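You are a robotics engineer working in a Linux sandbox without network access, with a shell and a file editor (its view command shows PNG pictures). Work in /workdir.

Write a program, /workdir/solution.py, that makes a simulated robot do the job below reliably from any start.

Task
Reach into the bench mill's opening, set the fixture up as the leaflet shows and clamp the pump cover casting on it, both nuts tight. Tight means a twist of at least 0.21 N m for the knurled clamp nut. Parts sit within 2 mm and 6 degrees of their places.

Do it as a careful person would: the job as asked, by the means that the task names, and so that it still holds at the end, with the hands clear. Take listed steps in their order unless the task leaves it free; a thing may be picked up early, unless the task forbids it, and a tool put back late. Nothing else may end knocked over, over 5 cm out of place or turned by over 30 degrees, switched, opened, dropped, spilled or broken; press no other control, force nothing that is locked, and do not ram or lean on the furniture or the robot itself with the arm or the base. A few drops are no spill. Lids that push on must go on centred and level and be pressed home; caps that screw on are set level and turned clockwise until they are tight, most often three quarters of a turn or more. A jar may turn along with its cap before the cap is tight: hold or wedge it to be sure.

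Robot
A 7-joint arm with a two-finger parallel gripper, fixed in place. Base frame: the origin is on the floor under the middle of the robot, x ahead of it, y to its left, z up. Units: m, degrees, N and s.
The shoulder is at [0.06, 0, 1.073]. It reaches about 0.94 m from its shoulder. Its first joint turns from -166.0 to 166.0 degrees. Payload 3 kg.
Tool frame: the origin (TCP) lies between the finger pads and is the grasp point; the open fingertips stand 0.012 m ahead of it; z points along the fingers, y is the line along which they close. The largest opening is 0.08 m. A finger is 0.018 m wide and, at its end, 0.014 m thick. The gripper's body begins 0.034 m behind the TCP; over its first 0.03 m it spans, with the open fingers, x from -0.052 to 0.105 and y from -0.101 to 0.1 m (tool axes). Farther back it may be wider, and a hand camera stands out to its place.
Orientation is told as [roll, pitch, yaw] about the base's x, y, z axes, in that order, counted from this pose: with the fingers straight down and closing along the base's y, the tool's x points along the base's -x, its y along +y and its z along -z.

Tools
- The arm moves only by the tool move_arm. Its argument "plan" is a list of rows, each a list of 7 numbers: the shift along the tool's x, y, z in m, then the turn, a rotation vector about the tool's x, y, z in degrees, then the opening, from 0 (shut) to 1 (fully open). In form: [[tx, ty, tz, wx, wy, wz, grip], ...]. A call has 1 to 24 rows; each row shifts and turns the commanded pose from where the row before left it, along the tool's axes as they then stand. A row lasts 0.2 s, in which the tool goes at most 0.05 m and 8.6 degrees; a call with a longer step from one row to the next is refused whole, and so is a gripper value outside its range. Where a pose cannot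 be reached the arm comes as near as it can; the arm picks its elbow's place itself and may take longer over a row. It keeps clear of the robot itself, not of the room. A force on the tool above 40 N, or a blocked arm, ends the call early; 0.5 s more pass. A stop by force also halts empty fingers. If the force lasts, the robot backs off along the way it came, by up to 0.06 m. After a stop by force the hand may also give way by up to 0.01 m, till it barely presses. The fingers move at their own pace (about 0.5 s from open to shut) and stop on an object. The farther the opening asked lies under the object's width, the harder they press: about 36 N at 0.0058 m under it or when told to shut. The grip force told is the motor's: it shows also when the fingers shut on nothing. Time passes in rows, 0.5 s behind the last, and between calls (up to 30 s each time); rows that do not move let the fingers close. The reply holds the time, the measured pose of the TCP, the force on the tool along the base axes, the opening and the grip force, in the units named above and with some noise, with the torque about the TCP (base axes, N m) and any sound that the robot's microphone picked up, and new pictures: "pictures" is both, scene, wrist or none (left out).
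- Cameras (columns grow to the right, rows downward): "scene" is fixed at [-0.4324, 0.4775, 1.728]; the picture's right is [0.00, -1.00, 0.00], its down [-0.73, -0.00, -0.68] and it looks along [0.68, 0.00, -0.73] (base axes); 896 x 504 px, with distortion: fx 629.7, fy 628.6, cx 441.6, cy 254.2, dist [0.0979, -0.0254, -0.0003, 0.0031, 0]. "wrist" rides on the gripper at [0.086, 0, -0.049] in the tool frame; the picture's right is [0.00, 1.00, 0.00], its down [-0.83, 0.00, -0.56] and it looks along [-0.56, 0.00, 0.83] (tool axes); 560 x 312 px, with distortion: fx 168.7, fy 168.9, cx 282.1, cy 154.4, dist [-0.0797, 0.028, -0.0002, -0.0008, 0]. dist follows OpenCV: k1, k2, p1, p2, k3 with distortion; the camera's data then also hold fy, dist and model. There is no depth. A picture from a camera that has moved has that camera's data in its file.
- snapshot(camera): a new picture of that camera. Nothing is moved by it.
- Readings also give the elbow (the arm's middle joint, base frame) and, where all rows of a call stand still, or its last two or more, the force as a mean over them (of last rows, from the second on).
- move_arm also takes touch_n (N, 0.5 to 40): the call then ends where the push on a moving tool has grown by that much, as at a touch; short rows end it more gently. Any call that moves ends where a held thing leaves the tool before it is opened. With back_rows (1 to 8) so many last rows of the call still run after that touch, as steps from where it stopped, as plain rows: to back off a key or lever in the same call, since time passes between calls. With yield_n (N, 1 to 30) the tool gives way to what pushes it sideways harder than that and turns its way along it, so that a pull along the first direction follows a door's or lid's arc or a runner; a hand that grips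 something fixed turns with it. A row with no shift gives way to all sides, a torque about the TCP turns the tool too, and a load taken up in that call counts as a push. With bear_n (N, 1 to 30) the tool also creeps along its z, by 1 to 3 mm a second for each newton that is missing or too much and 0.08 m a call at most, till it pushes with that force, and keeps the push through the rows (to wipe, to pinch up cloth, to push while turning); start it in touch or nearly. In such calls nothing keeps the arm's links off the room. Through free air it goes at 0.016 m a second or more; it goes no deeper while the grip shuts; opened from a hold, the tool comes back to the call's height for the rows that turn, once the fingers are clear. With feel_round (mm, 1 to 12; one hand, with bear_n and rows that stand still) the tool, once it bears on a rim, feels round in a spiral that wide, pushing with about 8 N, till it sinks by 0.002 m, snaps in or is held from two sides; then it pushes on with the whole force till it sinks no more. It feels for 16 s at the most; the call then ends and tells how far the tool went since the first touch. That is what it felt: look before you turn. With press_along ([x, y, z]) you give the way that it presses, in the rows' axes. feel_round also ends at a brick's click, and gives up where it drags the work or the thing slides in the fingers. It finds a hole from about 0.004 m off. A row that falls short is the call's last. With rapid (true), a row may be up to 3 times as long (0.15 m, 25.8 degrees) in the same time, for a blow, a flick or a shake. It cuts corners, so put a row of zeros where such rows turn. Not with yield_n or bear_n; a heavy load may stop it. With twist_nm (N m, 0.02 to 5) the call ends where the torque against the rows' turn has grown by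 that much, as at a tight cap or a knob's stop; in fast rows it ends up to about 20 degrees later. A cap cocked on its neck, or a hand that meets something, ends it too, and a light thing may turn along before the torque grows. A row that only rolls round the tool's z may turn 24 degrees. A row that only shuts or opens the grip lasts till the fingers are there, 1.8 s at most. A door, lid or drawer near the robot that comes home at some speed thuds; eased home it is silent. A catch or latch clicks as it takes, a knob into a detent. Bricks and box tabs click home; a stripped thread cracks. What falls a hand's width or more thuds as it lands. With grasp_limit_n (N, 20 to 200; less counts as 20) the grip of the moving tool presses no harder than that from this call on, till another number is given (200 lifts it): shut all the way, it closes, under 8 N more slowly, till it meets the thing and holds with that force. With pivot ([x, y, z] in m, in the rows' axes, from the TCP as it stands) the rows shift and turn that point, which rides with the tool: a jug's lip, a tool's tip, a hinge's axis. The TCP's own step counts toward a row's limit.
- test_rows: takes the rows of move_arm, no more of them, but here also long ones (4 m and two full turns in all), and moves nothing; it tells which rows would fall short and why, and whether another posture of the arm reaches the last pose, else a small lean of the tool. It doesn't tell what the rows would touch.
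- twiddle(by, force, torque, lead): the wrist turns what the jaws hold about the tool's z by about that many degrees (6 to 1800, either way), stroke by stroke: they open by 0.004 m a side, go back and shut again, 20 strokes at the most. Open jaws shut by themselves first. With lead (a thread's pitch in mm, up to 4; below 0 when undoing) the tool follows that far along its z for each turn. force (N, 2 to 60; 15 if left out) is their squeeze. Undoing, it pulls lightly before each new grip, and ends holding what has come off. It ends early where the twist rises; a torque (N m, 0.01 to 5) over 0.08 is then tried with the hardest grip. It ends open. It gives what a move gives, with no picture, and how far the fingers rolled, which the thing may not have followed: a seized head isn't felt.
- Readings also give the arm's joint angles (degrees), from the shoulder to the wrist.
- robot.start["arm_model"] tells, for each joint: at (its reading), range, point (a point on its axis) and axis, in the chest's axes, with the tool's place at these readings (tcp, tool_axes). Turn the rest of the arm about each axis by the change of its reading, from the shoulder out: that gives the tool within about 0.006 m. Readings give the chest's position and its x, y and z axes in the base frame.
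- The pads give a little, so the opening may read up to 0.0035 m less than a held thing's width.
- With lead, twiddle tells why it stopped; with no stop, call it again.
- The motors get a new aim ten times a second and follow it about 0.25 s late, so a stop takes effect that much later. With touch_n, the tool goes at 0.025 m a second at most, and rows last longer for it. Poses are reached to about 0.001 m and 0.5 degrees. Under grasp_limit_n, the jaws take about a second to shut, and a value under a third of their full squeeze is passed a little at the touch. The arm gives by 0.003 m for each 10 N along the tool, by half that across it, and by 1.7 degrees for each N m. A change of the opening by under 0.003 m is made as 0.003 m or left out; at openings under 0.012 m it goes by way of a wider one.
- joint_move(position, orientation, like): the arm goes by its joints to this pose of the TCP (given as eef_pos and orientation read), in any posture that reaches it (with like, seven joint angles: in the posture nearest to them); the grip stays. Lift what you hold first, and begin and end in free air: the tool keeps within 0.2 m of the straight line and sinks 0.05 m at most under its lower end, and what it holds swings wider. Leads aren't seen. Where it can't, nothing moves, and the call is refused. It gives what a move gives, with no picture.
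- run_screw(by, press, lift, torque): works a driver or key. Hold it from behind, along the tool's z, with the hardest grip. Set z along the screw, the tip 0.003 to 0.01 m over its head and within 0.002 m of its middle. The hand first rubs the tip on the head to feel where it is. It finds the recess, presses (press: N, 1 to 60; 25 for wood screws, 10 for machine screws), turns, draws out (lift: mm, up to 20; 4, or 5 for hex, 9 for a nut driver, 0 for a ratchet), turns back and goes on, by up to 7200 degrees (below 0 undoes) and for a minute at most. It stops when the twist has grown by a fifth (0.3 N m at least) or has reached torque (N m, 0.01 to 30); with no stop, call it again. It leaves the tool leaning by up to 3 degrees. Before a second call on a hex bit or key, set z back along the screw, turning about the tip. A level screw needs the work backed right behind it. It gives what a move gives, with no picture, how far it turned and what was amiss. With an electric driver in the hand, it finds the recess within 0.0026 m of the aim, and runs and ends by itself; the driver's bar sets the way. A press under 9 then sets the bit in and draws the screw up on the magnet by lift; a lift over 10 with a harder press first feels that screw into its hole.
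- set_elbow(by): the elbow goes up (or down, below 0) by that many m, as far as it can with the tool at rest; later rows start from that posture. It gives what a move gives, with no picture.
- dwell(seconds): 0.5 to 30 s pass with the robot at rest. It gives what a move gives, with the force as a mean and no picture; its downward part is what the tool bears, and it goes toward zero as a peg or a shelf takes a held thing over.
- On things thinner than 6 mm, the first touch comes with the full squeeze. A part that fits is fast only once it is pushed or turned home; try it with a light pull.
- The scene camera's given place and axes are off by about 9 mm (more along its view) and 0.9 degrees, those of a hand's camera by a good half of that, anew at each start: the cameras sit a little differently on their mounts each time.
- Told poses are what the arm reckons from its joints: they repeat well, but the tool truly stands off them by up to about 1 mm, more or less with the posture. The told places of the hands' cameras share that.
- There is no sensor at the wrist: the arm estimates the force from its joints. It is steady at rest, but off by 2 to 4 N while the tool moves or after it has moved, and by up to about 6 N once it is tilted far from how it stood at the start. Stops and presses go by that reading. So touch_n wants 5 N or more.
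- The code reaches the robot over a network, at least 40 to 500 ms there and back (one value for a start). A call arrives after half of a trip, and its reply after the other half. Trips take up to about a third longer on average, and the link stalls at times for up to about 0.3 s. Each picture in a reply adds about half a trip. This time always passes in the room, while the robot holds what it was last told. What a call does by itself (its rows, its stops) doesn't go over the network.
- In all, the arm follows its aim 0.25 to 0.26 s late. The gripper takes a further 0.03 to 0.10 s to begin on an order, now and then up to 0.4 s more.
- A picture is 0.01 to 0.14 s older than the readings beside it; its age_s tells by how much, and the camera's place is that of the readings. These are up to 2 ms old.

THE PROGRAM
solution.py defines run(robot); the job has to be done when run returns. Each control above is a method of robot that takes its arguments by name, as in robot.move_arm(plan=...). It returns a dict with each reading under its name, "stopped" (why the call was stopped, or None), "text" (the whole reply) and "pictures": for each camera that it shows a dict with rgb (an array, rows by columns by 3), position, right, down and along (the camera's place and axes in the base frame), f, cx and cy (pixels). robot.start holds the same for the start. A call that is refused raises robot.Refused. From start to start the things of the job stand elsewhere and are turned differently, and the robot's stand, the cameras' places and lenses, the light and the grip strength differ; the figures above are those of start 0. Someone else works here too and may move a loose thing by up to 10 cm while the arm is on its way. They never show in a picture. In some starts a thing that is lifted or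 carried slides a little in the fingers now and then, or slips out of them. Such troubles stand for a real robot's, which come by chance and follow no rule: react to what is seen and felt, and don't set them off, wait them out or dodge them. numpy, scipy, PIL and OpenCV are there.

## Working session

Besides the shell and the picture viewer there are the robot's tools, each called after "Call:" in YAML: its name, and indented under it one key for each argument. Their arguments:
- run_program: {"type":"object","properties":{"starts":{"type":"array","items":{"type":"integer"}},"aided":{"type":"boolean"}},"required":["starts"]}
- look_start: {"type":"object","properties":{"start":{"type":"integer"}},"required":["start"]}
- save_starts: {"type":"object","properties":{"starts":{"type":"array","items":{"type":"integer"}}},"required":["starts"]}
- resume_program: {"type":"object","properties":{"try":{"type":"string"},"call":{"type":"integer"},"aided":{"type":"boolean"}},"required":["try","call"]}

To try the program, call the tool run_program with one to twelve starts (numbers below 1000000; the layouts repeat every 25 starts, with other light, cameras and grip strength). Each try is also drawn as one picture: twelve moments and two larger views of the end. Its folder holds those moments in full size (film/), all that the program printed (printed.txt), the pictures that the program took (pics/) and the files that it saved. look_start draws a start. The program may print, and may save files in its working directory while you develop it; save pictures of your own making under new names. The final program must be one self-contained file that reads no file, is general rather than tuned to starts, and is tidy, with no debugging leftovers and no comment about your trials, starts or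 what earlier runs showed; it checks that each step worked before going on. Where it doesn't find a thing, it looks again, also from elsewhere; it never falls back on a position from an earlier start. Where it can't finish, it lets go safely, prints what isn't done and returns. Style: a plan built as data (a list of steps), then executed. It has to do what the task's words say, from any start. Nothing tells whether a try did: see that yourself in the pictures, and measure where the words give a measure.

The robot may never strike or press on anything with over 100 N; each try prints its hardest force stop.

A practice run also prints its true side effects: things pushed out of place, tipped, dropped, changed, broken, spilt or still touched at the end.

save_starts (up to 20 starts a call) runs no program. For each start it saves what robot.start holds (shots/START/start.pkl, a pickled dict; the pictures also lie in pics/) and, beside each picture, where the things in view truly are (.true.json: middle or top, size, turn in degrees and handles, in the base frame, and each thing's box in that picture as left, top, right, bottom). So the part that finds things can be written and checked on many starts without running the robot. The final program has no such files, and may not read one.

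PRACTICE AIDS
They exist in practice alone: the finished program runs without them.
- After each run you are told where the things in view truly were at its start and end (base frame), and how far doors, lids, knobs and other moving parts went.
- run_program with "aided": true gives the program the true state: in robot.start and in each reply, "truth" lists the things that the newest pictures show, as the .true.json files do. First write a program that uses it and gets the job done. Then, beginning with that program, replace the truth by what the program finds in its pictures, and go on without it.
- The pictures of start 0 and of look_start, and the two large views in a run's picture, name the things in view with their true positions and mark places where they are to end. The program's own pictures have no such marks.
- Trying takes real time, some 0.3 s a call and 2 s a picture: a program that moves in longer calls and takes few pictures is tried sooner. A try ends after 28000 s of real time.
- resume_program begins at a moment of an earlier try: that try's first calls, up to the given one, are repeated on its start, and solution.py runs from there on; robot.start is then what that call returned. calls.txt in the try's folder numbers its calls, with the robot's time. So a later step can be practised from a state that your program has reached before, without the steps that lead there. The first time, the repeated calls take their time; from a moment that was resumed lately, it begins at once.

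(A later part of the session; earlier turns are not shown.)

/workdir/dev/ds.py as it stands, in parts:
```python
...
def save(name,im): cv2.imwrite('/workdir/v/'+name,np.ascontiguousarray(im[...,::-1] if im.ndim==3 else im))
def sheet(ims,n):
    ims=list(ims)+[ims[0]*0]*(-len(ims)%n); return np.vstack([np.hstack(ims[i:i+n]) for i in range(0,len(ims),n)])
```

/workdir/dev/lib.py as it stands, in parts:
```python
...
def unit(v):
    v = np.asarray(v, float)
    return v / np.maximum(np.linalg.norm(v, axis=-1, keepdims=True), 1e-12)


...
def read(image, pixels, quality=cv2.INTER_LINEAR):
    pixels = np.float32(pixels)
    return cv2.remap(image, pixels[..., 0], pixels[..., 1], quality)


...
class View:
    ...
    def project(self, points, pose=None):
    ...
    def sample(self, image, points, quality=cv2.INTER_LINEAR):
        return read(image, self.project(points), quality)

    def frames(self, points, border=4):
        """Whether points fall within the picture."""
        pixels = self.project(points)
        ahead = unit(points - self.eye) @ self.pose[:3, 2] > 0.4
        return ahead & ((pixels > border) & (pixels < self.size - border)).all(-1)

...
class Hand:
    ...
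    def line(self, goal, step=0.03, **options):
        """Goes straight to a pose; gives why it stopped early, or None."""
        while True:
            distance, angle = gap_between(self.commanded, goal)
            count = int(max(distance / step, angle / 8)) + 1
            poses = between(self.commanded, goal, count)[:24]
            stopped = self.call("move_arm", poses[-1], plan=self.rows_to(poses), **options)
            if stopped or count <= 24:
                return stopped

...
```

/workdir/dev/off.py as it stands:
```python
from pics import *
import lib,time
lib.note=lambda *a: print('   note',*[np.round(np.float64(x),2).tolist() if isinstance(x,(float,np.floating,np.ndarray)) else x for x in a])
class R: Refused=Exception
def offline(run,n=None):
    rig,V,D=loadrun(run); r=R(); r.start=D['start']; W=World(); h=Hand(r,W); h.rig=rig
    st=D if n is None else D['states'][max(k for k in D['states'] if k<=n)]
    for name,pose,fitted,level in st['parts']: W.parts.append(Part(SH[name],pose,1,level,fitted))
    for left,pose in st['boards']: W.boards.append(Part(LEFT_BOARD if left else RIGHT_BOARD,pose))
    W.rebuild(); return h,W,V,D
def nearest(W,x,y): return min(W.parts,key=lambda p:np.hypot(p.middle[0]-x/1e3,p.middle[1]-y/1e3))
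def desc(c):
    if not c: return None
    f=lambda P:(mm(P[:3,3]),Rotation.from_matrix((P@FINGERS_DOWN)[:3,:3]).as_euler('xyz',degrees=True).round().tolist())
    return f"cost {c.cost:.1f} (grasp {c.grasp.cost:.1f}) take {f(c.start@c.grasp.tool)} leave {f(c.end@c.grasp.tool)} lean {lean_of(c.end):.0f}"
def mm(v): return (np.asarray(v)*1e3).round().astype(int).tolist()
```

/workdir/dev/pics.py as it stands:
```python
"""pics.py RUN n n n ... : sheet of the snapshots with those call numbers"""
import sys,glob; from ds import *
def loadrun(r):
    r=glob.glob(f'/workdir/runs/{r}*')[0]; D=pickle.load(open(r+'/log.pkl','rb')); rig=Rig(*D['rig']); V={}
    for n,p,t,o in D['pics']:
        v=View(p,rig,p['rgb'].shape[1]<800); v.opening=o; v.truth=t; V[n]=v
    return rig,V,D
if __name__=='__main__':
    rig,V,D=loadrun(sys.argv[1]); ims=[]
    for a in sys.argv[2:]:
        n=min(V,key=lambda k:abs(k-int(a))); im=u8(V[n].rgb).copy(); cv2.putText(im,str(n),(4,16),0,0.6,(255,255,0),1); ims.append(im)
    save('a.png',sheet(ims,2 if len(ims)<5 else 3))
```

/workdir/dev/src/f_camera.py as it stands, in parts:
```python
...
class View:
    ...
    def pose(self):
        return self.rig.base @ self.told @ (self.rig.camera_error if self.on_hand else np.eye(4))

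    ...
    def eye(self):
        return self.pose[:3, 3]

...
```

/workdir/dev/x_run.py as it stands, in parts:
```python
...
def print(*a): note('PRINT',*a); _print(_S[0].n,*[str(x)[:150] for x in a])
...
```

View /workdir/v/a.png

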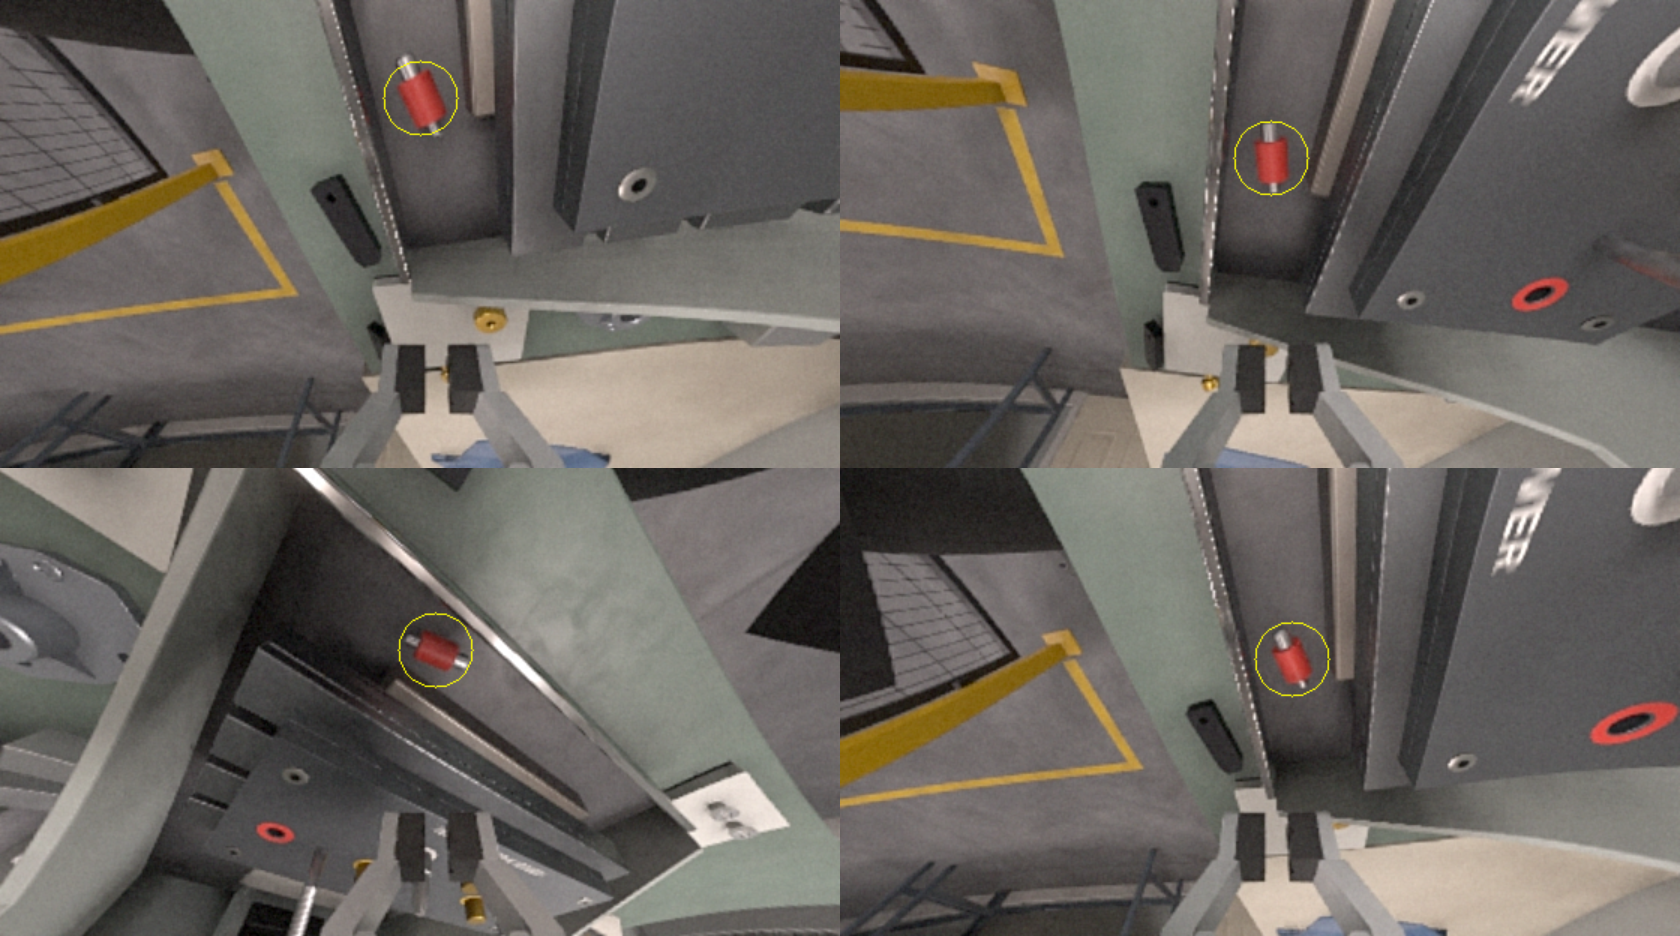

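```bash
cd /workdir/dev; cat > /tmp/a.py <<'E'
import sys; sys.path.insert(0,'/workdir/dev')
from off import *
h,W,V,D=offline('019_start101',410)
for n,v in V.items():
    if 300<n<420 and abs(v.eye[1])<0.25: print(n,mm(v.eye),np.round(v.pose[:3,2],2) if hasattr(v,'pose') else '')
E
python /tmp/a.py; sed -n 1,110p src/f_camera.py
```

```text
309 [-245, 96, 945] [ 0.29 -0.   -0.96]
317 [74, 223, 946] [ 0.15  0.25 -0.96]
328 [-4, 56, 985] [ 0.52 -0.19 -0.83]
333 [-29, -92, 968] [ 0.22 -0.19 -0.96]
336 [-76, -177, 930] [ 0.58  0.48 -0.66]
340 [-3, 95, 972] [-0.05  0.29 -0.96]
342 [-101, 99, 933] [ 0.71  0.26 -0.66]
346 [-178, -113, 926] [ 0.27  0.1  -0.96]
348 [-131, -32, 910] [-0.09 -0.55 -0.83]
350 [-110, -96, 926] [-0.05 -0.29 -0.96]
352 [-184, -157, 909] [ 0.52  0.19 -0.83]
354 [-61, -104, 971] [ 0.27 -0.1  -0.96]
357 [-15, -188, 955] [-0.1   0.55 -0.83]
359 [-223, -189, 930] [-0.13  0.74 -0.66]
369 [-119, -11, 884] [-0.58  0.48 -0.66]
371 [-90, 221, 920] [-0.52  0.19 -0.83]
373 [10, 176, 919] [-0.43  0.36 -0.83]
376 [107, 250, 946] [-0.27  0.1  -0.96]
384 [-19, 100, 984] [-0.53  0.19 -0.83]
386 [-19, -29, 984] [-0.53  0.19 -0.83]
388 [-19, -159, 984] [-0.53  0.19 -0.83]
390 [37, -131, 972] [-0.27  0.1  -0.96]
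392 [-14, -213, 933] [ 0.13  0.74 -0.66]
395 [-151, -151, 926] [ 0.05  0.29 -0.96]
397 [-199, -69, 910] [ 0.43 -0.36 -0.83]
399 [-117, -60, 926] [ 0.05 -0.29 -0.96]
402 [-166, -142, 910] [ 0.43  0.36 -0.83]
404 [-121, -138, 951] [ 0.22  0.19 -0.96]
406 [-104, -45, 935] [ 0.09 -0.55 -0.83]
408 [-99, -45, 951] [ 0.05 -0.29 -0.96]
410 [-148, -128, 934] [ 0.43  0.36 -0.83]
414 [-247, -166, 945] [ 0.23  0.19 -0.96]
# ---------------------------------------------------------------- pictures and the fixture plate

def read(image, pixels, quality=cv2.INTER_LINEAR):
    pixels = np.float32(pixels)
    return cv2.remap(image, pixels[..., 0], pixels[..., 1], quality)


def ramp(values, zero, one):
    return np.float32(np.clip((values - zero) / (one - zero), 0, 1))


class View:
    """A picture and its camera, whose pose follows the rig's calibration."""

    def __init__(self, picture, rig, on_hand=True):
        self.rgb = np.asarray(picture["rgb"], np.float32)
        self.size = np.array(self.rgb.shape[1::-1])
        self.focal = np.array([picture["f"], picture.get("fy", picture["f"])])
        self.centre = np.array([picture["cx"], picture["cy"]])
        self.dist = np.array(picture.get("dist", np.zeros(5)), float)
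        axes = np.array([picture["right"], picture["down"], picture["along"]]).T
        self.told = shift(picture["position"])
        self.told[:3, :3] = Rotation.from_matrix(axes).as_matrix()
        self.rig, self.on_hand = rig, on_hand
        self.opening = FULL_OPENING

    @property
    def pose(self):
        return self.rig.base @ self.told @ (self.rig.camera_error if self.on_hand else np.eye(4))

    @property
    def eye(self):
        return self.pose[:3, 3]

    @property
    def tool(self):
        return self.rig.base @ self.told @ inverse(self.rig.told_mount)

    def project(self, points, pose=None):
        pose = self.pose if pose is None else pose
        local = (np.asarray(points, float) - pose[:3, 3]) @ pose[:3, :3]
        flat = local[..., :2] / np.maximum(local[..., 2:], 1e-4)
        x, y = flat[..., 0], flat[..., 1]
        k1, k2, p1, p2 = self.dist[:4]
        r2 = np.minimum(x * x + y * y, 6.0 if self.on_hand else 1.5)
        radial = 1 + k1 * r2 + k2 * r2 * r2
        bent = np.stack([x * radial + 2 * p1 * x * y + p2 * (r2 + 2 * x * x),
                         y * radial + 2 * p2 * x * y + p1 * (r2 + 2 * y * y)], -1)
        return bent * self.focal + self.centre

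    def rays(self, pixels):
        matrix = np.diag([*self.focal, 1.0])
        matrix[:2, 2] = self.centre
        flat = cv2.undistortPointsIter(np.asarray(pixels, float).reshape(-1, 1, 2), matrix,
                                       self.dist, None, None, (3, 40, 1e-8))[:, 0]
        return unit(np.c_[flat, np.ones(len(flat))] @ self.pose[:3, :3].T)

    def on_level(self, pixels, z):
        rays = self.rays(pixels)
        return self.eye + rays * ((z - self.eye[2]) / np.minimum(rays[:, 2:], -1e-6))

    def sample(self, image, points, quality=cv2.INTER_LINEAR):
        return read(image, self.project(points), quality)

    def frames(self, points, border=4):
        """Whether points fall within the picture."""
        pixels = self.project(points)
        ahead = unit(points - self.eye) @ self.pose[:3, 2] > 0.4
        return ahead & ((pixels > border) & (pixels < self.size - border)).all(-1)

    @cached_property
    def hand(self):
        """The planes of the gripper's boxes, grown a little, as they stood for this picture."""
        return [moved_planes(np.c_[np.vstack([np.eye(3), -np.eye(3)]), -np.tile(half + grown, 2)],
                             self.tool @ pose)
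                for (pose, half), grown in zip(hand_boxes(self.opening), [0.001] * 2 + [0.003] * 6)]

    @cached_property
    def slopes(self):
        """Colour gradients along columns and rows, in units of what stands out of the grain."""
        smooth = cv2.GaussianBlur(np.sqrt(self.rgb + 10), (0, 0), 0.6)
        slopes = np.array([cv2.Scharr(smooth, -1, *order) for order in ((1, 0), (0, 1))])
        return slopes / (3 * np.median(np.sqrt((slopes ** 2).sum((0, 3)))))

    @cached_property
    def pallor(self):
        """How much less green than red and blue each pixel is; steel is paler than the bench."""
        return np.log(cv2.GaussianBlur(self.rgb, (0, 0), 1.2) + 12) @ np.float32([1, -2, 1])

    @cached_property
    def inks(self):
        """For each colour of part, how well every pixel fits it, from 0 to 1."""
        colour = np.log(cv2.GaussianBlur(self.rgb, (0, 0), 0.8) + 12) - self.rig.bench_colour
        red, blue = colour[..., 0] - colour[..., 1], colour[..., 2] - colour[..., 1]
        light = colour.mean(2)
        neutral = ramp(blue, 0.03, 0.08) * ramp(red, 0.35, 0.2)
        brass, paint = ramp(blue, -0.15, -0.4), ramp(red, 0.4, 0.7)
        return {"brass": brass, "red": paint,
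                "black": np.maximum(neutral * ramp(light, 0.2, -0.3), ramp(light, -1.0, -1.4)),
                "grey": neutral * ramp(light, -1.2, -0.7),
                "white": ramp(red, 0.03, 0.06) * ramp(blue, -0.02, 0.01) * ramp(light, -0.3, 0.1),
                "steel": self.glints() * (1 - cv2.dilate(np.maximum(brass, paint), np.ones((9, 9))))}

    def glints(self):
        """Bare steel has no colour: it shows as small things with corners and highlights."""
        x, y = self.slopes
        xx, xy, yy = (cv2.GaussianBlur(p.sum(2), (0, 0), 2.5) for p in (x * x, x * y, y * y))
        corners = ramp(np.sqrt(np.maximum((xx + yy) / 2 - 1.1 * np.hypot((xx - yy) / 2, xy), 0)), 0.25, 1)
        ground = np.float32(cv2.medianBlur(np.uint8(self.rgb), 25))
        odd = cv2.GaussianBlur(np.sqrt(self.rgb + 10), (0, 0), 0.8) - np.sqrt(ground + 10)
```

```bash
cd /workdir/dev; cat > t_prof.py <<'E'
from off import *
h,W,V,D=offline('019_start101',410)
VS=[v for n,v in V.items() if abs(v.eye[1])<0.26 and v.eye[2]>0.87]
print(len(VS))
def prof(axis,runs,us,zs,views):
    U,Zz=np.meshgrid(us,zs); tot=np.zeros(U.shape); cnt=np.zeros(U.shape)+3
    for v in views:
        g=cv2.GaussianBlur(np.log(v.rgb+15),(0,0),0.7); gx,gy=cv2.Scharr(g,-1,1,0),cv2.Scharr(g,-1,0,1)
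        acc=np.zeros(U.shape+(3,)); ok=np.zeros(U.shape)
        for r in runs:
            P=np.stack([U,np.full(U.shape,r),Zz],-1) if axis==1 else np.stack([np.full(U.shape,r),U,Zz],-1)
            p=v.project(P); d=unit(v.project(P+1e-3*np.eye(3)[axis])-p); f=v.frames(P)&(p[...,1]<215)&(np.linalg.norm(P-v.eye,axis=-1)<0.27)
            acc+=(read(gx,p)*d[...,1:]-read(gy,p)*d[...,:1])*f[...,None]; ok+=f
        good=ok>0.7*len(runs); e=np.linalg.norm(acc,axis=-1)/np.maximum(ok,1)
        tot+=good*e/(e+1.2); cnt+=good
    return tot/cnt
def show(m,us,zs,name):
    im=cv2.applyColorMap(np.uint8(np.clip((m-0.1)/0.6,0,1)*255),cv2.COLORMAP_INFERNO)[::-1,:,::-1]; k=3
    im=np.ascontiguousarray(cv2.resize(im,None,fx=k,fy=k))
    for u in np.arange(np.ceil(us[0]*100),us[-1]*100):
        x=int((u/100-us[0])/0.0005*k); cv2.line(im,(x,0),(x,8),(0,255,0)); cv2.putText(im,str(int(u*10)),(x-14,22),0,0.4,(0,255,0))
    for z in np.arange(np.ceil(zs[0]*100),zs[-1]*100):
        y=int((zs[-1]-z/100)/0.0005*k); cv2.line(im,(0,y),(8,y),(0,255,0)); cv2.putText(im,str(int(z*10)),(10,y+4),0,0.4,(0,255,0))
    pk=(m==ndimage.maximum_filter(m,9))&(m>0.4); print(name,[(round(us[j]*1e3,1),round(zs[i]*1e3,1),round(m[i,j],2)) for i,j in zip(*np.nonzero(pk))])
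    return im
zs=np.arange(0.74,0.85,0.0005)
us=np.arange(-0.17,0.1,0.0005); a=show(prof(1,np.linspace(-0.06,0.06,9),us,zs,VS),us,zs,'xz')
save('a.png',a)
E
python t_prof.py | sed 's/np.float64//g'
```

```text
187
xz [((-158.5), (740.0), (0.76)), ((-92.0), (740.0), (0.57)), ((-77.5), (740.5), (0.53)), ((-62.5), (741.0), (0.46)), ((6.0), (741.0), (0.4)), ((-45.5), (741.5), (0.44)), ((-6.0), (743.0), (0.4)), ((-93.0), (744.0), (0.57)), ((-69.5), (744.0), (0.51)), ((-57.0), (744.5), (0.41)), ((-40.5), (744.5), (0.44)), ((-44.0), (746.0), (0.45)), ((-88.0), (746.5), (0.48)), ((-80.5), (747.0), (0.56)), ((-52.5), (747.0), (0.42)), ((-35.0), (749.0), (0.43)), ((-38.0), (751.0), (0.43)), ((-72.5), (751.5), (0.52)), ((-57.0), (752.0), (0.45)), ((-47.0), (753.0), (0.45)), ((-50.0), (753.5), (0.44)), ((-39.5), (754.0), (0.43)), ((32.5), (754.0), (0.41)), ((-156.0), (754.5), (0.75)), ((-85.0), (755.5), (0.58)), ((-58.5), (755.5), (0.45)), ((-170.0), (756.0), (0.49)), ((-28.0), (756.0), (0.43)), ((-72.0), (756.5), (0.52)), ((-42.5), (756.5), (0.43)), ((-49.5), (758.0), (0.45)), ((-46.0), (758.5), (0.44)), ((11.5), (758.5), (0.4)), ((-52.5), (759.0), (0.44)), ((-167.0), (760.0), (0.47)), ((-41.5), (760.0), (0.44)), ((-84.0), (761.0), (0.56)), ((-32.0), (761.0), (0.44)), ((-26.5), (761.5), (0.43)), ((-49.5), (762.0), (0.44)), ((-150.0), (763.0), (0.67)), ((-103.5), (763.5), (0.74)), ((-50.5), (765.0), (0.45)), ((-10.5), (765.0), (0.4)), ((-69.0), (765.5), (0.46)), ((-78.0), (766.5), (0.53)), ((-38.0), (766.5), (0.42)), ((-58.5), (767.5), (0.52)), ((-32.0), (768.0), (0.46)), ((-42.0), (768.5), (0.44)), ((-146.5), (769.0), (0.68)), ((-82.0), (769.5), (0.55)), ((-160.5), (770.0), (0.65)), ((-92.5), (770.0), (0.61)), ((-68.5), (770.0), (0.48)), ((-53.0), (771.5), (0.49)), ((-152.0), (772.5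), (0.61)), ((-58.0), (772.5), (0.5)), ((-34.5), (772.5), (0.44)), ((-91.0), (773.0), (0.62)), ((8.0), (773.0), (0.42)), ((-148.0), (773.5), (0.69)), ((-31.0), (773.5), (0.45)), ((-67.5), (774.0), (0.51)), ((-48.0), (775.0), (0.41)), ((5.0), (775.5), (0.41)), ((-169.5), (776.5), (0.5)), ((-67.5), (780.0), (0.55)), ((-148.0), (780.5), (0.68)), ((-1.5), (780.5), (0.4)), ((-34.5), (781.0), (0.46)), ((-30.0), (781.0), (0.46)), ((10.5), (781.0), (0.44)), ((-56.0), (781.5), (0.47)), ((-101.0), (782.0), (0.8)), ((-89.5), (782.0), (0.64)), ((-68.5), (782.5), (0.56)), ((-49.0), (782.5), (0.44)), ((-113.0), (783.0), (0.45)), ((-38.5), (785.0), (0.5)), ((10.5), (785.5), (0.41)), ((-29.5), (786.0), (0.46)), ((-156.5), (786.5), (0.81)), ((-151.0), (789.0), (0.86)), ((-33.0), (789.5), (0.44)), ((8.5), (789.5), (0.41)), ((-94.0), (790.0), (0.65)), ((-76.5), (790.5), (0.57)), ((-48.5), (791.5), (0.46)), ((-29.5), (791.5), (0.44)), ((-53.0), (792.0), (0.47)), ((-76.5), (793.0), (0.57)), ((3.0), (793.5), (0.42)), ((12.5), (795.0), (0.41)), ((-99.0), (795.5), (0.67)), ((-49.0), (796.0), (0.49)), ((-109.5), (796.5), (0.56)), ((-37.5), (796.5), (0.49)), ((86.0), (796.5), (0.42)), ((-34.0), (797.5), (0.49)), ((-146.0), (798.5), (0.42)), ((-84.0), (798.5), (0.55)), ((-29.5), (798.5), (0.46)), ((7.5), (799.0), (0.43)), ((-59.5), (799.5), (0.46)), ((-158.5), (800.0), (0.56)), ((84.0), (800.0), (0.42)), ((-20.5), (800.5), (0.43)), ((-144.0), (801.0), (0.4)), ((-125.5), (802.0), (0.48)), ((2.5), (802.0), (0.43)), ((-88.0), (802.5), (0.55)), ((-57.5), (802.5), (0.45)), ((-47.0), (802.5), (0.5)), ((-40.5), (803.0), (0.49)), ((-24.5), (803.5), (0.45)), ((-111.0), (804.0), (0.52)), ((-54.0), (804.0), (0.48)), ((-82.0), (804.5), (0.55)), ((-65.5), (805.5), (0.54)), ((-136.0), (806.0), (0.41)), ((-27.5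), (806.0), (0.46)), ((8.0), (806.0), (0.41)), ((-50.5), (806.5), (0.51)), ((84.0), (806.5), (0.49)), ((-161.0), (807.0), (0.55)), ((-128.0), (808.0), (0.48)), ((-85.5), (808.0), (0.53)), ((-120.5), (808.5), (0.51)), ((-95.0), (808.5), (0.69)), ((-45.5), (808.5), (0.5)), ((-165.5), (809.0), (0.5)), ((-139.5), (809.5), (0.42)), ((-59.5), (809.5), (0.49)), ((-108.5), (810.0), (0.51)), ((-37.0), (810.5), (0.58)), ((-113.5), (811.0), (0.55)), ((-166.0), (811.5), (0.5)), ((-65.5), (812.5), (0.48)), ((-130.5), (813.5), (0.5)), ((-163.5), (814.0), (0.5)), ((-40.0), (814.0), (0.57)), ((-28.0), (814.0), (0.47)), ((-92.5), (814.5), (0.83)), ((-51.5), (814.5), (0.53)), ((-123.5), (815.0), (0.55)), ((-75.0), (815.0), (0.7)), ((8.0), (815.0), (0.41)), ((-61.0), (816.5), (0.48)), ((-118.5), (817.5), (0.54)), ((-102.0), (817.5), (0.52)), ((-27.0), (817.5), (0.47)), ((-125.5), (818.0), (0.56)), ((-70.5), (818.0), (0.55)), ((-42.5), (819.0), (0.56)), ((9.0), (819.0), (0.41)), ((75.0), (819.0), (0.61)), ((-116.0), (821.0), (0.53)), ((-167.5), (821.5), (0.51)), ((-35.0), (821.5), (0.58)), ((-27.5), (821.5), (0.5)), ((3.5), (822.0), (0.42)), ((-48.0), (822.5), (0.51)), ((-121.0), (823.0), (0.53)), ((-78.0), (825.0), (0.64)), ((-65.0), (825.0), (0.58)), ((-27.5), (825.0), (0.49)), ((-58.5), (825.5), (0.53)), ((-52.0), (825.5), (0.48)), ((-168.5), (826.0), (0.51)), ((-113.5), (826.0), (0.54)), ((-33.5), (826.0), (0.53)), ((2.0), (826.0), (0.44)), ((9.0), (826.5), (0.46)), ((-164.0), (827.0), (0.45)), ((-67.5), (827.0), (0.58)), ((-104.5), (827.5), (0.56)), ((-135.0), (828.0), (0.44)), ((-129.0), (828.5), (0.54)), ((-121.0), (828.5), (0.53)), ((-47.5), (828.5), (0.48)), ((-168.5), (829.0), (0.5)), ((-88.5), (829.5), (0.52)), ((-82.5), (830.0), (0.49)), ((-27.0), (830.0), (0.5)), ((-145.0), (830.5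), (0.41)), ((-110.5), (831.0), (0.55)), ((-115.0), (832.0), (0.56)), ((-40.5), (832.0), (0.62)), ((-126.5), (832.5), (0.49)), ((-43.5), (834.0), (0.62)), ((-7.0), (834.0), (0.56)), ((8.5), (834.0), (0.48)), ((-151.5), (834.5), (0.4)), ((-117.0), (834.5), (0.58)), ((-88.0), (835.0), (0.5)), ((-76.0), (835.0), (0.76)), ((60.0), (835.5), (0.67)), ((-139.5), (836.0), (0.45)), ((-93.0), (836.0), (0.5)), ((-70.5), (836.0), (0.8)), ((-63.5), (836.0), (0.81)), ((-27.0), (836.0), (0.58)), ((-143.5), (836.5), (0.41)), ((-37.5), (836.5), (0.54)), ((-107.0), (837.0), (0.56)), ((-53.5), (837.0), (0.51)), ((-96.5), (837.5), (0.48)), ((-170.0), (838.5), (0.48)), ((-153.0), (838.5), (0.41)), ((-117.0), (838.5), (0.6)), ((-6.5), (838.5), (0.6)), ((-134.5), (839.0), (0.47)), ((6.0), (839.0), (0.53)), ((-126.5), (840.0), (0.43)), ((-75.0), (840.5), (0.59)), ((-30.0), (840.5), (0.56)), ((-53.5), (841.0), (0.5)), ((-149.5), (841.5), (0.46)), ((-39.5), (841.5), (0.52)), ((6.0), (842.0), (0.54)), ((-132.5), (842.5), (0.48)), ((-114.0), (842.5), (0.6)), ((-100.0), (842.5), (0.53)), ((-60.0), (843.0), (0.42)), ((-137.0), (843.5), (0.46)), ((-79.5), (844.0), (0.59)), ((-39.0), (844.0), (0.52)), ((-160.5), (844.5), (0.42)), ((-8.0), (844.5), (0.54)), ((-75.0), (845.0), (0.6)), ((-100.5), (846.0), (0.53)), ((-87.5), (846.0), (0.59)), ((-117.5), (846.5), (0.62)), ((-154.5), (847.0), (0.53)), ((-49.0), (847.0), (0.44)), ((-3.5), (847.0), (0.5)), ((-137.0), (847.5), (0.47)), ((-124.5), (847.5), (0.53)), ((-131.0), (848.0), (0.42)), ((-76.5), (848.0), (0.59)), ((-90.0), (848.5), (0.58)), ((-53.0), (848.5), (0.46)), ((-64.5), (849.0), (0.47)), ((-58.5), (849.0), (0.45)), ((-40.0), (849.0), (0.49)), ((-149.5), (849.5), (0.52)), ((-142.0), (849.5), (0.49)), ((-107.0), (849.5), (0.54)), ((-71.0), (849.5),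 (0.5)), ((-9.0), (849.5), (0.5))]
```

View /workdir/v/a.png

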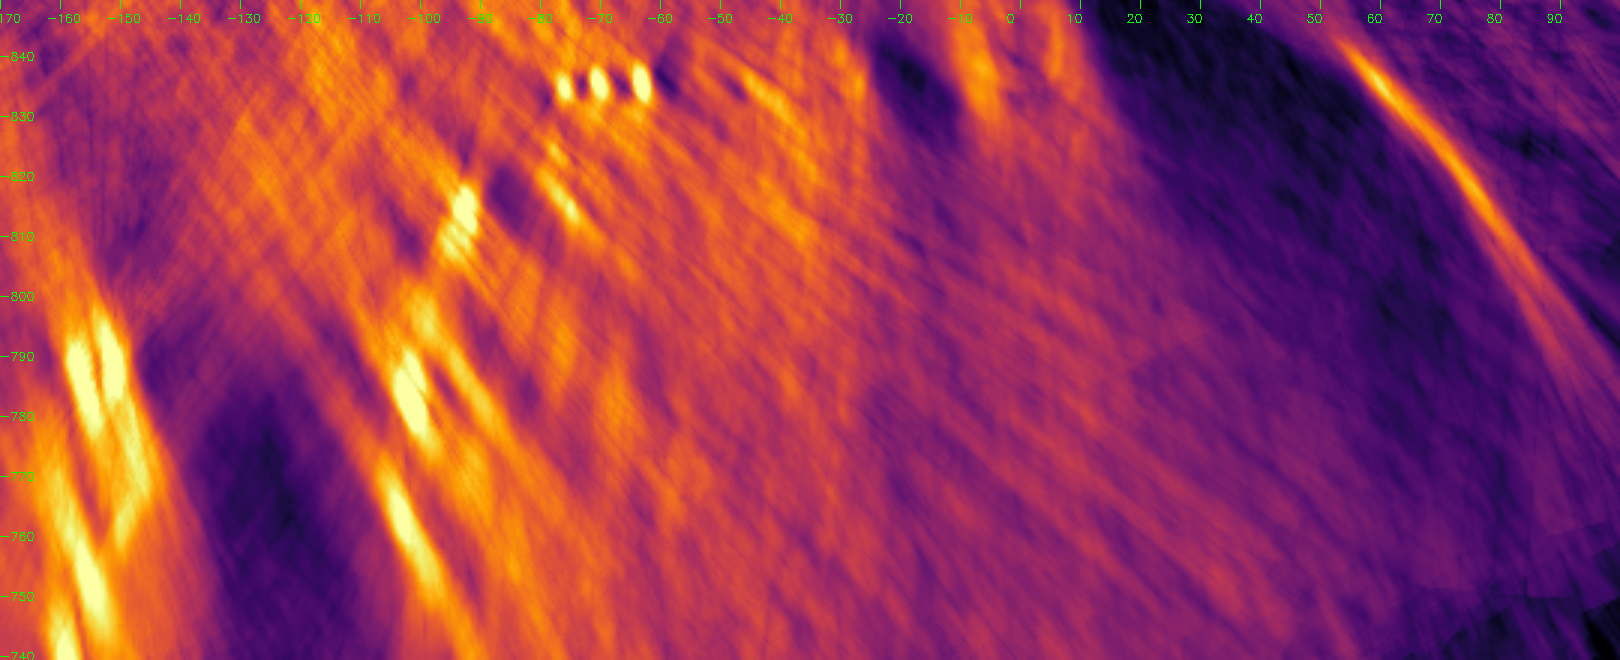

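```bash
cd /workdir/dev; cat > /tmp/a.py <<'E'
import sys; sys.path.insert(0,'/workdir/dev')
from off import *
h,W,V,D=offline('019_start101',410)
def ortho(v,z,k=2.0):
    xs=np.arange(0.19,-0.17,-0.001/k); ys=np.arange(0.23,-0.23,-0.001/k)
    P=np.stack([*np.meshgrid(xs,ys,indexing='ij'),np.full((len(xs),len(ys)),z)],-1)
    im=u8(np.clip(v.sample(v.rgb,P)*1.5,0,255)*v.frames(P)[...,None]).copy()
    for y in range(-200,201,50): c=int((230-y)*k); cv2.line(im,(c,0),(c,10),(0,255,0)); cv2.putText(im,str(y),(c-14,24),0,0.45,(0,255,0))
    for x in range(-150,151,50): r=int((190-x)*k); cv2.line(im,(0,r),(10,r),(0,255,0)); cv2.putText(im,str(x),(12,r+4),0,0.45,(0,255,0))
    return im
save('a.png',sheet([ortho(V[309],0.784),ortho(V[346],0.784),ortho(V[328],0.815),ortho(V[333],0.815)],2))
E
python /tmp/a.py
```

```text
(no output)
```

View /workdir/v/a.png

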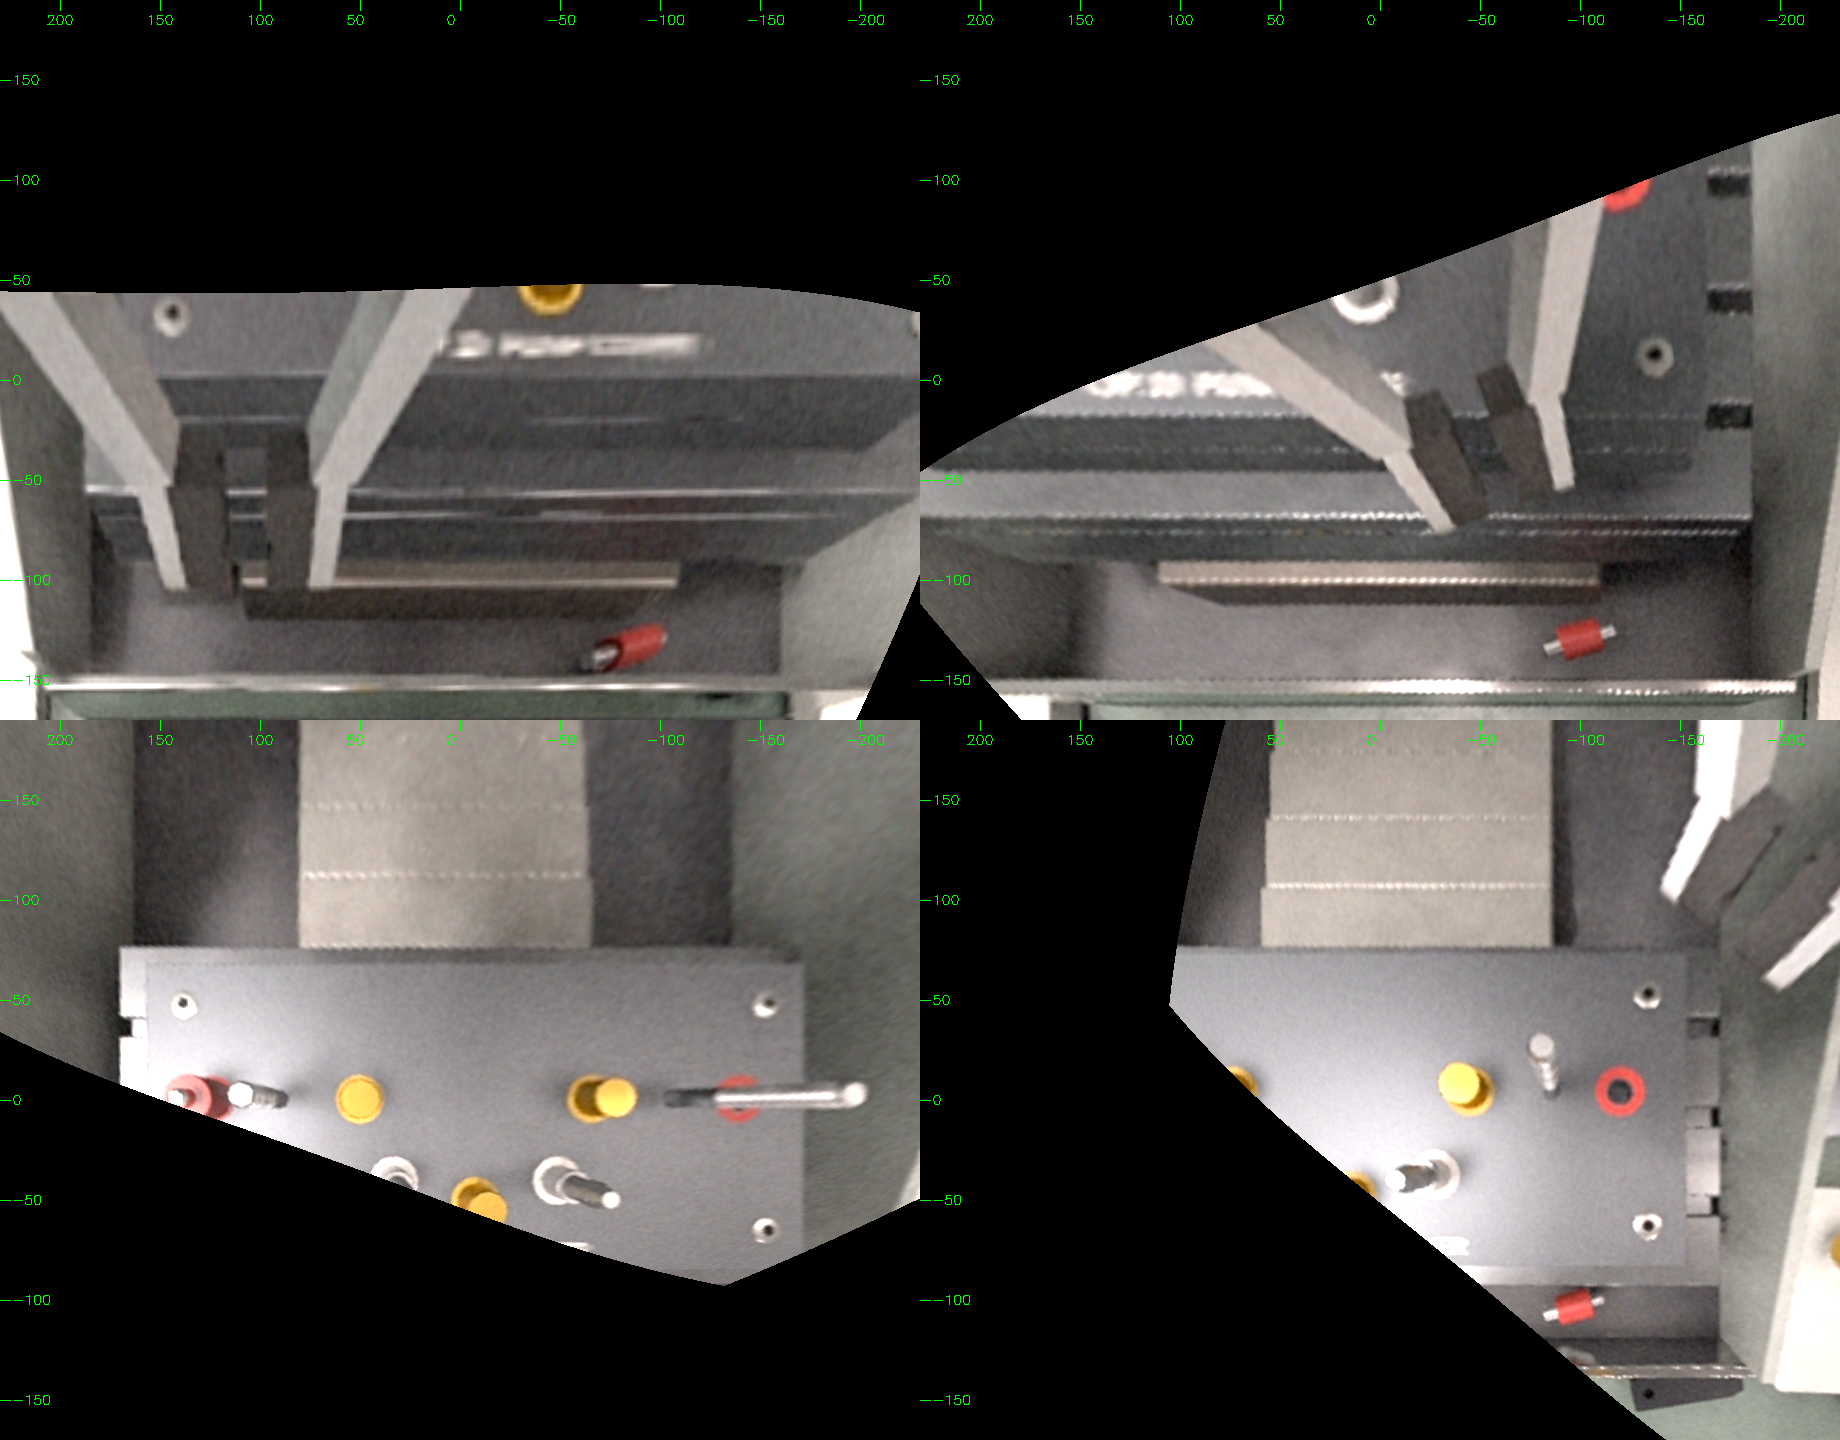

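```bash
cd /workdir/dev
for f in ../runs/01[1-9]*/calls.log; do grep -B4 "held thing left" $f | grep -v "^ *#" | sed -E "s/ F=.*gap/ gap/; s/ o=\[[^]]*\]//; s/move_arm //" | cut -c1-110 | sed "s|^|$(basename $(dirname $f)) |"; done | tail -50
```

```text
014_start106 309 snap
014_start106 310 {'plan': 2, 'touch_n': 8} t=635 p=[-37.3, 495.3, 788.1] gap=35.8 
014_start106 311 {'plan': 9, 'touch_n': 7} t=637 p=[-37.8, 495.3, 762.4] gap=35.8 
014_start106 312 {'plan': 1} t=638 p=[-37.9, 495.3, 762.5] gap=16.8 
014_start106 313 {'plan': 4} t=640 p=[-37.5, 495.5, 792.6] gap=0.0 STOP stopped in row 4: the held thing left the tool; the
015_start106 421 {'plan': 1, 'touch_n': 8} t=715 p=[-205.7, -163.0, 774.3] gap=44.4 
015_start106 422 {'plan': 9, 'touch_n': 7} t=717 p=[-205.8, -163.3, 749.5] gap=44.4 
015_start106 423 {'plan': 1} t=718 p=[-205.7, -163.1, 749.4] gap=28.6 
015_start106 424 {'plan': 4} t=720 p=[-205.8, -162.8, 779.3] gap=28.6 
015_start106 425 joint_move {} t=721 p=[-205.6, -162.8, 799.6] gap=0.0 STOP the held thing left the tool; the commanded pos
016_start108 14 snap
016_start108 15 {'plan': 1, 'touch_n': 8} t=499 p=[94.2, -243.4, 771.7] gap=67.0 
016_start108 16 {'plan': 9, 'touch_n': 7} t=501 p=[94.0, -243.3, 746.3] gap=67.0 
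016_start108 17 {'plan': 1} t=503 p=[97.0, -247.9, 757.0] gap=0.0 STOP stopped in row 1: the held thing left the tool; the 
019_start101 64 {'plan': 1, 'touch_n': 8} t=135 p=[-183.9, 105.7, 783.6] gap=28.9 
019_start101 65 {'plan': 9, 'touch_n': 7} t=138 p=[-184.1, 105.9, 758.8] gap=28.9 
019_start101 66 {'plan': 1} t=139 p=[-184.1, 105.8, 757.6] gap=14.8 
019_start101 67 {'plan': 4} t=141 p=[-184.0, 105.6, 788.0] gap=0.0 STOP stopped in row 4: the held thing left the tool; the
019_start101 --
019_start101 257 {'plan': 9, 'touch_n': 7} t=490 p=[-198.1, -94.0, 762.4] gap=35.1 
019_start101 258 {'plan': 1} t=491 p=[-198.1, -94.0, 762.6] gap=17.2 
019_start101 259 {'plan': 4} t=493 p=[-198.5, -93.7, 792.3] gap=17.2 
019_start101 260 joint_move {} t=495 p=[-198.6, -93.7, 859.9] gap=17.2 
019_start101 261 joint_move {} t=497 p=[-101.4, -104.3, 908.8] gap=0.0 STOP the held thing left the tool; the commanded pos
019_start102 142 {'plan': 9, 'touch_n': 7} t=215 p=[-215.8, 191.3, 754.1] gap=30.6 
019_start102 143 {'plan': 1} t=216 p=[-215.8, 191.3, 754.0] gap=12.9 
019_start102 144 {'plan': 4} t=217 p=[-216.3, 191.1, 784.8] gap=12.9 
019_start102 145 joint_move {} t=218 p=[-216.3, 191.3, 804.1] gap=12.9 
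019_start102 146 joint_move {} t=219 p=[-171.0, 160.5, 836.4] gap=0.0 STOP the held thing left the tool; the commanded pose
019_start102 --
019_start102 637 {'plan': 1, 'touch_n': 8} t=1117 p=[61.3, -389.8, 769.9] gap=36.4 
019_start102 638 {'plan': 9, 'touch_n': 7} t=1119 p=[61.1, -390.0, 744.7] gap=36.4 
019_start102 639 {'plan': 1} t=1120 p=[61.1, -390.0, 744.6] gap=24.0 
019_start102 640 {'plan': 4} t=1122 p=[60.5, -389.5, 774.4] gap=0.0 STOP stopped in row 4: the held thing left the tool; th
```

```bash
cd /workdir/dev; grep -n "STOP" ../runs/019_start102/calls.log ../runs/019_start107/calls.log | grep -v "as was asked\|rose to\|held thing" | cut -c1-330; ./lg 019_start102 255 275 150;  ./lg 019_start102 395 490 200 | grep "#"
```

```text
../runs/019_start102/calls.log:468:402 move_arm {'bear_n': 10, 'press_along': [-0.29404032523230395, -0.0, 0.9557930147983302], 'plan': 24} t=669 p=[-229.0, -8.2, 756.4] o=[-0.1, 17.0, 1.0] F=[0.1, -0.0, 2.8] M=[-0.01, -0.11, -0.06] gap=0.0 STOP stopped in row 20: the force on the tool passed its limit at 40 N (the readings are 
../runs/019_start102/calls.log:544:470 move_arm {'bear_n': 10, 'press_along': [5.421010862427522e-20, -0.0017453283658983088, 0.9999984769132878], 'plan': 24} t=782 p=[-219.5, 50.0, 754.3] o=[-0.0, 0.1, -13.6] F=[-2.0, 0.4, 6.6] M=[-0.23, -0.02, 0.04] gap=0.0 STOP stopped in row 11: the force on the tool passed its limit at 40 N
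../runs/019_start102/calls.log:835:719 move_arm {'bear_n': 10, 'press_along': [2.168404344971009e-19, -0.00523596383141958, 0.9999862922474269], 'plan': 2, 'feel_round': 3} t=1237 p=[1.0, 85.4, 881.4] o=[0.0, -0.1, 90.5] F=[-1.1, 0.7, 3.5] M=[-0.0, -0.17, -0.11] gap=21.4 STOP stopped in row 2: it sank and bears again, or is held
../runs/019_start102/calls.log:864:741 move_arm {'bear_n': 10, 'press_along': [0.0034906514152237326, -0.001745317732760636, 0.9999923845803573], 'plan': 2, 'feel_round': 3} t=1272 p=[0.4, -87.1, 881.6] o=[0.0, 0.2, 89.9] F=[-0.0, -0.1, 1.5] M=[0.05, -0.06, -0.15] gap=21.9 STOP stopped in row 2: it sank and bears again, or is he
../runs/019_start102/calls.log:899:770 move_arm {'bear_n': 10, 'press_along': [-0.008726535498373936, -0.003490518501913795, 0.9999558309539396], 'plan': 2, 'feel_round': 3} t=1322 p=[0.7, 85.6, 901.8] o=[0.2, 0.3, 0.1] F=[-1.4, 2.0, 3.4] M=[-0.25, -0.32, 0.07] gap=27.4 STOP stopped in row 2: it sank and bears again, or is held 
../runs/019_start107/calls.log:102:96 move_arm {'bear_n': 10, 'press_along': [-0.0017453283658983088, -0.0, 0.9999984769132877], 'plan': 2, 'feel_round': 3} t=151 p=[-0.3, 51.8, 849.4] o=[0.0, -0.1, 74.8] F=[0.8, 0.6, -0.1] M=[0.05, -0.02, -0.04] gap=14.8 STOP stopped in row 2: it sank and bears again, or is held from two sides;
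../runs/019_start107/calls.log:133:120 move_arm {'bear_n': 10, 'press_along': [0.08889429686644151, 6.938893903907228e-18, 0.9960410654107694], 'plan': 2, 'feel_round': 3} t=189 p=[-0.1, -49.6, 849.6] o=[-0.3, -5.0, 90.1] F=[-0.1, -0.9, 0.8] M=[0.33, -0.08, 0.05] gap=14.8 STOP stopped in row 2: it sank and bears again, or is hel
../runs/019_start107/calls.log:243:211 move_arm {'bear_n': 10, 'press_along': [-0.003490651415223733, -0.001745317732760636, 0.9999923845803576], 'plan': 2, 'feel_round': 3} t=352 p=[-37.1, 36.0, 849.5] o=[-0.3, -0.8, 30.2] F=[1.6, 0.1, 0.7] M=[0.11, -0.08, 0.01] gap=12.7 STOP stopped in row 2: it sank and bears again, or is hel
../runs/019_start107/calls.log:301:257 move_arm {'bear_n': 10, 'press_along': [0.003490651415223733, 0.0034906301489807767, 0.9999878153526975], 'plan': 2, 'feel_round': 3} t=427 p=[-1.2, 116.9, 857.8] o=[-1.2, -0.6, 90.3] F=[1.0, 0.9, 0.9] M=[0.1, 0.0, 0.04] gap=16.7 STOP stopped in row 2: it sank and bears again, or is held fr
../runs/019_start107/calls.log:330:279 move_arm {'bear_n': 10, 'press_along': [-0.0017453283658983088, -0.0, 0.9999984769132877], 'plan': 2, 'feel_round': 3} t=462 p=[-0.1, -115.3, 857.5] o=[0.1, -0.1, 90.1] F=[0.7, -0.3, 1.3] M=[0.12, 0.04, 0.11] gap=16.5 STOP stopped in row 2: it sank and bears again, or is held from two sides
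../runs/019_start107/calls.log:466:387 move_arm {'bear_n': 10, 'press_along': [-0.0, -0.0, 1.0], 'plan': 24} t=690 p=[-223.5, 86.4, 754.3] o=[0.0, 0.0, -15.9] F=[1.0, -0.6, 0.2] M=[0.09, -0.04, 0.11] gap=0.0 STOP stopped in row 19: the force on the tool passed its limit at 40 N (the readings are from after the stop); the command
255 {plan: 1} p=[-4.1,320.6,760.4] o=[-0.0,24.8,-77.4] F=[0.4,0.8,0.8] gap=8.5 
256 {plan: 4} p=[-4.6,321.3,790.8] o=[-0.0,24.8,-77.4] F=[0.9,1.6,-0.2] gap=8.5 
257 J p=[-74.0,321.0,810.6] o=[-0.0,24.8,-77.4] F=[0.6,0.6,2.1] gap=8.5 
258 J p=[-99.7,140.5,889.8] o=[0.1,-0.2,-0.2] F=[-0.6,-0.8,1.4] gap=8.5 
259 joint_move REFUSED it found no way there; nothing moved
260 joint_move REFUSED it found no way there; nothing moved
261 J p=[-74.1,321.9,859.5] o=[-0.1,24.9,-77.4] F=[-0.6,1.3,1.0] gap=8.5 
262 J p=[-99.6,140.3,914.1] o=[0.1,-0.2,0.1] F=[-1.1,0.8,1.5] gap=8.5 
263 joint_move REFUSED it found no way there; nothing moved
264 J p=[-4.5,321.2,919.8] o=[-0.1,24.9,-77.2] F=[-0.1,1.2,0.9] gap=8.5 
265 J p=[-99.8,140.6,950.0] o=[-0.1,-0.2,-0.1] F=[-0.8,1.7,1.8] gap=8.5 
266 joint_move REFUSED it found no way there; nothing moved
267 joint_move REFUSED it found no way there; nothing moved
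268 J p=[-74.6,321.9,919.8] o=[0.1,24.7,-77.3] F=[-0.3,-0.1,1.4] gap=8.5 
269 joint_move REFUSED it found no way there; nothing moved
   # PRINT right locating pin: no free way for the arm
270 {plan: 6,touch_n: 15} p=[-75.0,321.7,939.7] o=[0.2,24.7,-77.2] F=[-0.0,-0.1,0.0] gap=8.5 
271 J p=[-9.0,367.6,780.0] o=[0.2,24.9,57.6] F=[-0.7,-0.3,1.7] gap=8.5 
272 {plan: 13,touch_n: 6} p=[-8.3,367.9,760.1] o=[0.2,24.9,57.6] F=[-0.8,1.2,3.3] gap=8.5 STOP 13 touch
273 {plan: 1} p=[-8.3,367.9,760.1] o=[0.2,24.9,57.5] F=[-0.6,1.3,2.5] gap=18.5 
274 {plan: 5} p=[-8.8,367.2,805.5] o=[0.2,24.9,57.5] F=[-1.1,0.7,2.2] gap=18.5 
275 J p=[9.6,372.6,792.4] o=[-0.1,16.9,39.8] F=[0.0,1.7,1.2] gap=18.5 
   # last 1.0 0.84 0.66
   # PRINT left strap clamp: the strap clamp is no longer where it was
   # stock clamp[-236,-369]/43/0.54 nut[-89,-335]/0/0.74 nut[-96,-252]/0/0.71 washer[-162,351]/0/0.60 washer[-162,290]/0/0.69 clamp[-225,-1]/0/0.76
   # plan strap clamp [-224.5,-0.83,736.0] 0.0 0.69 None
   # plan strap clamp [-236.21,-369.76,742.95] 42.84 0.52 None
   # tidy True 9.08 0.0 True
   # last 1.0 0.77 0.64
   # PRINT left strap clamp: the strap clamp is no longer where it was
```

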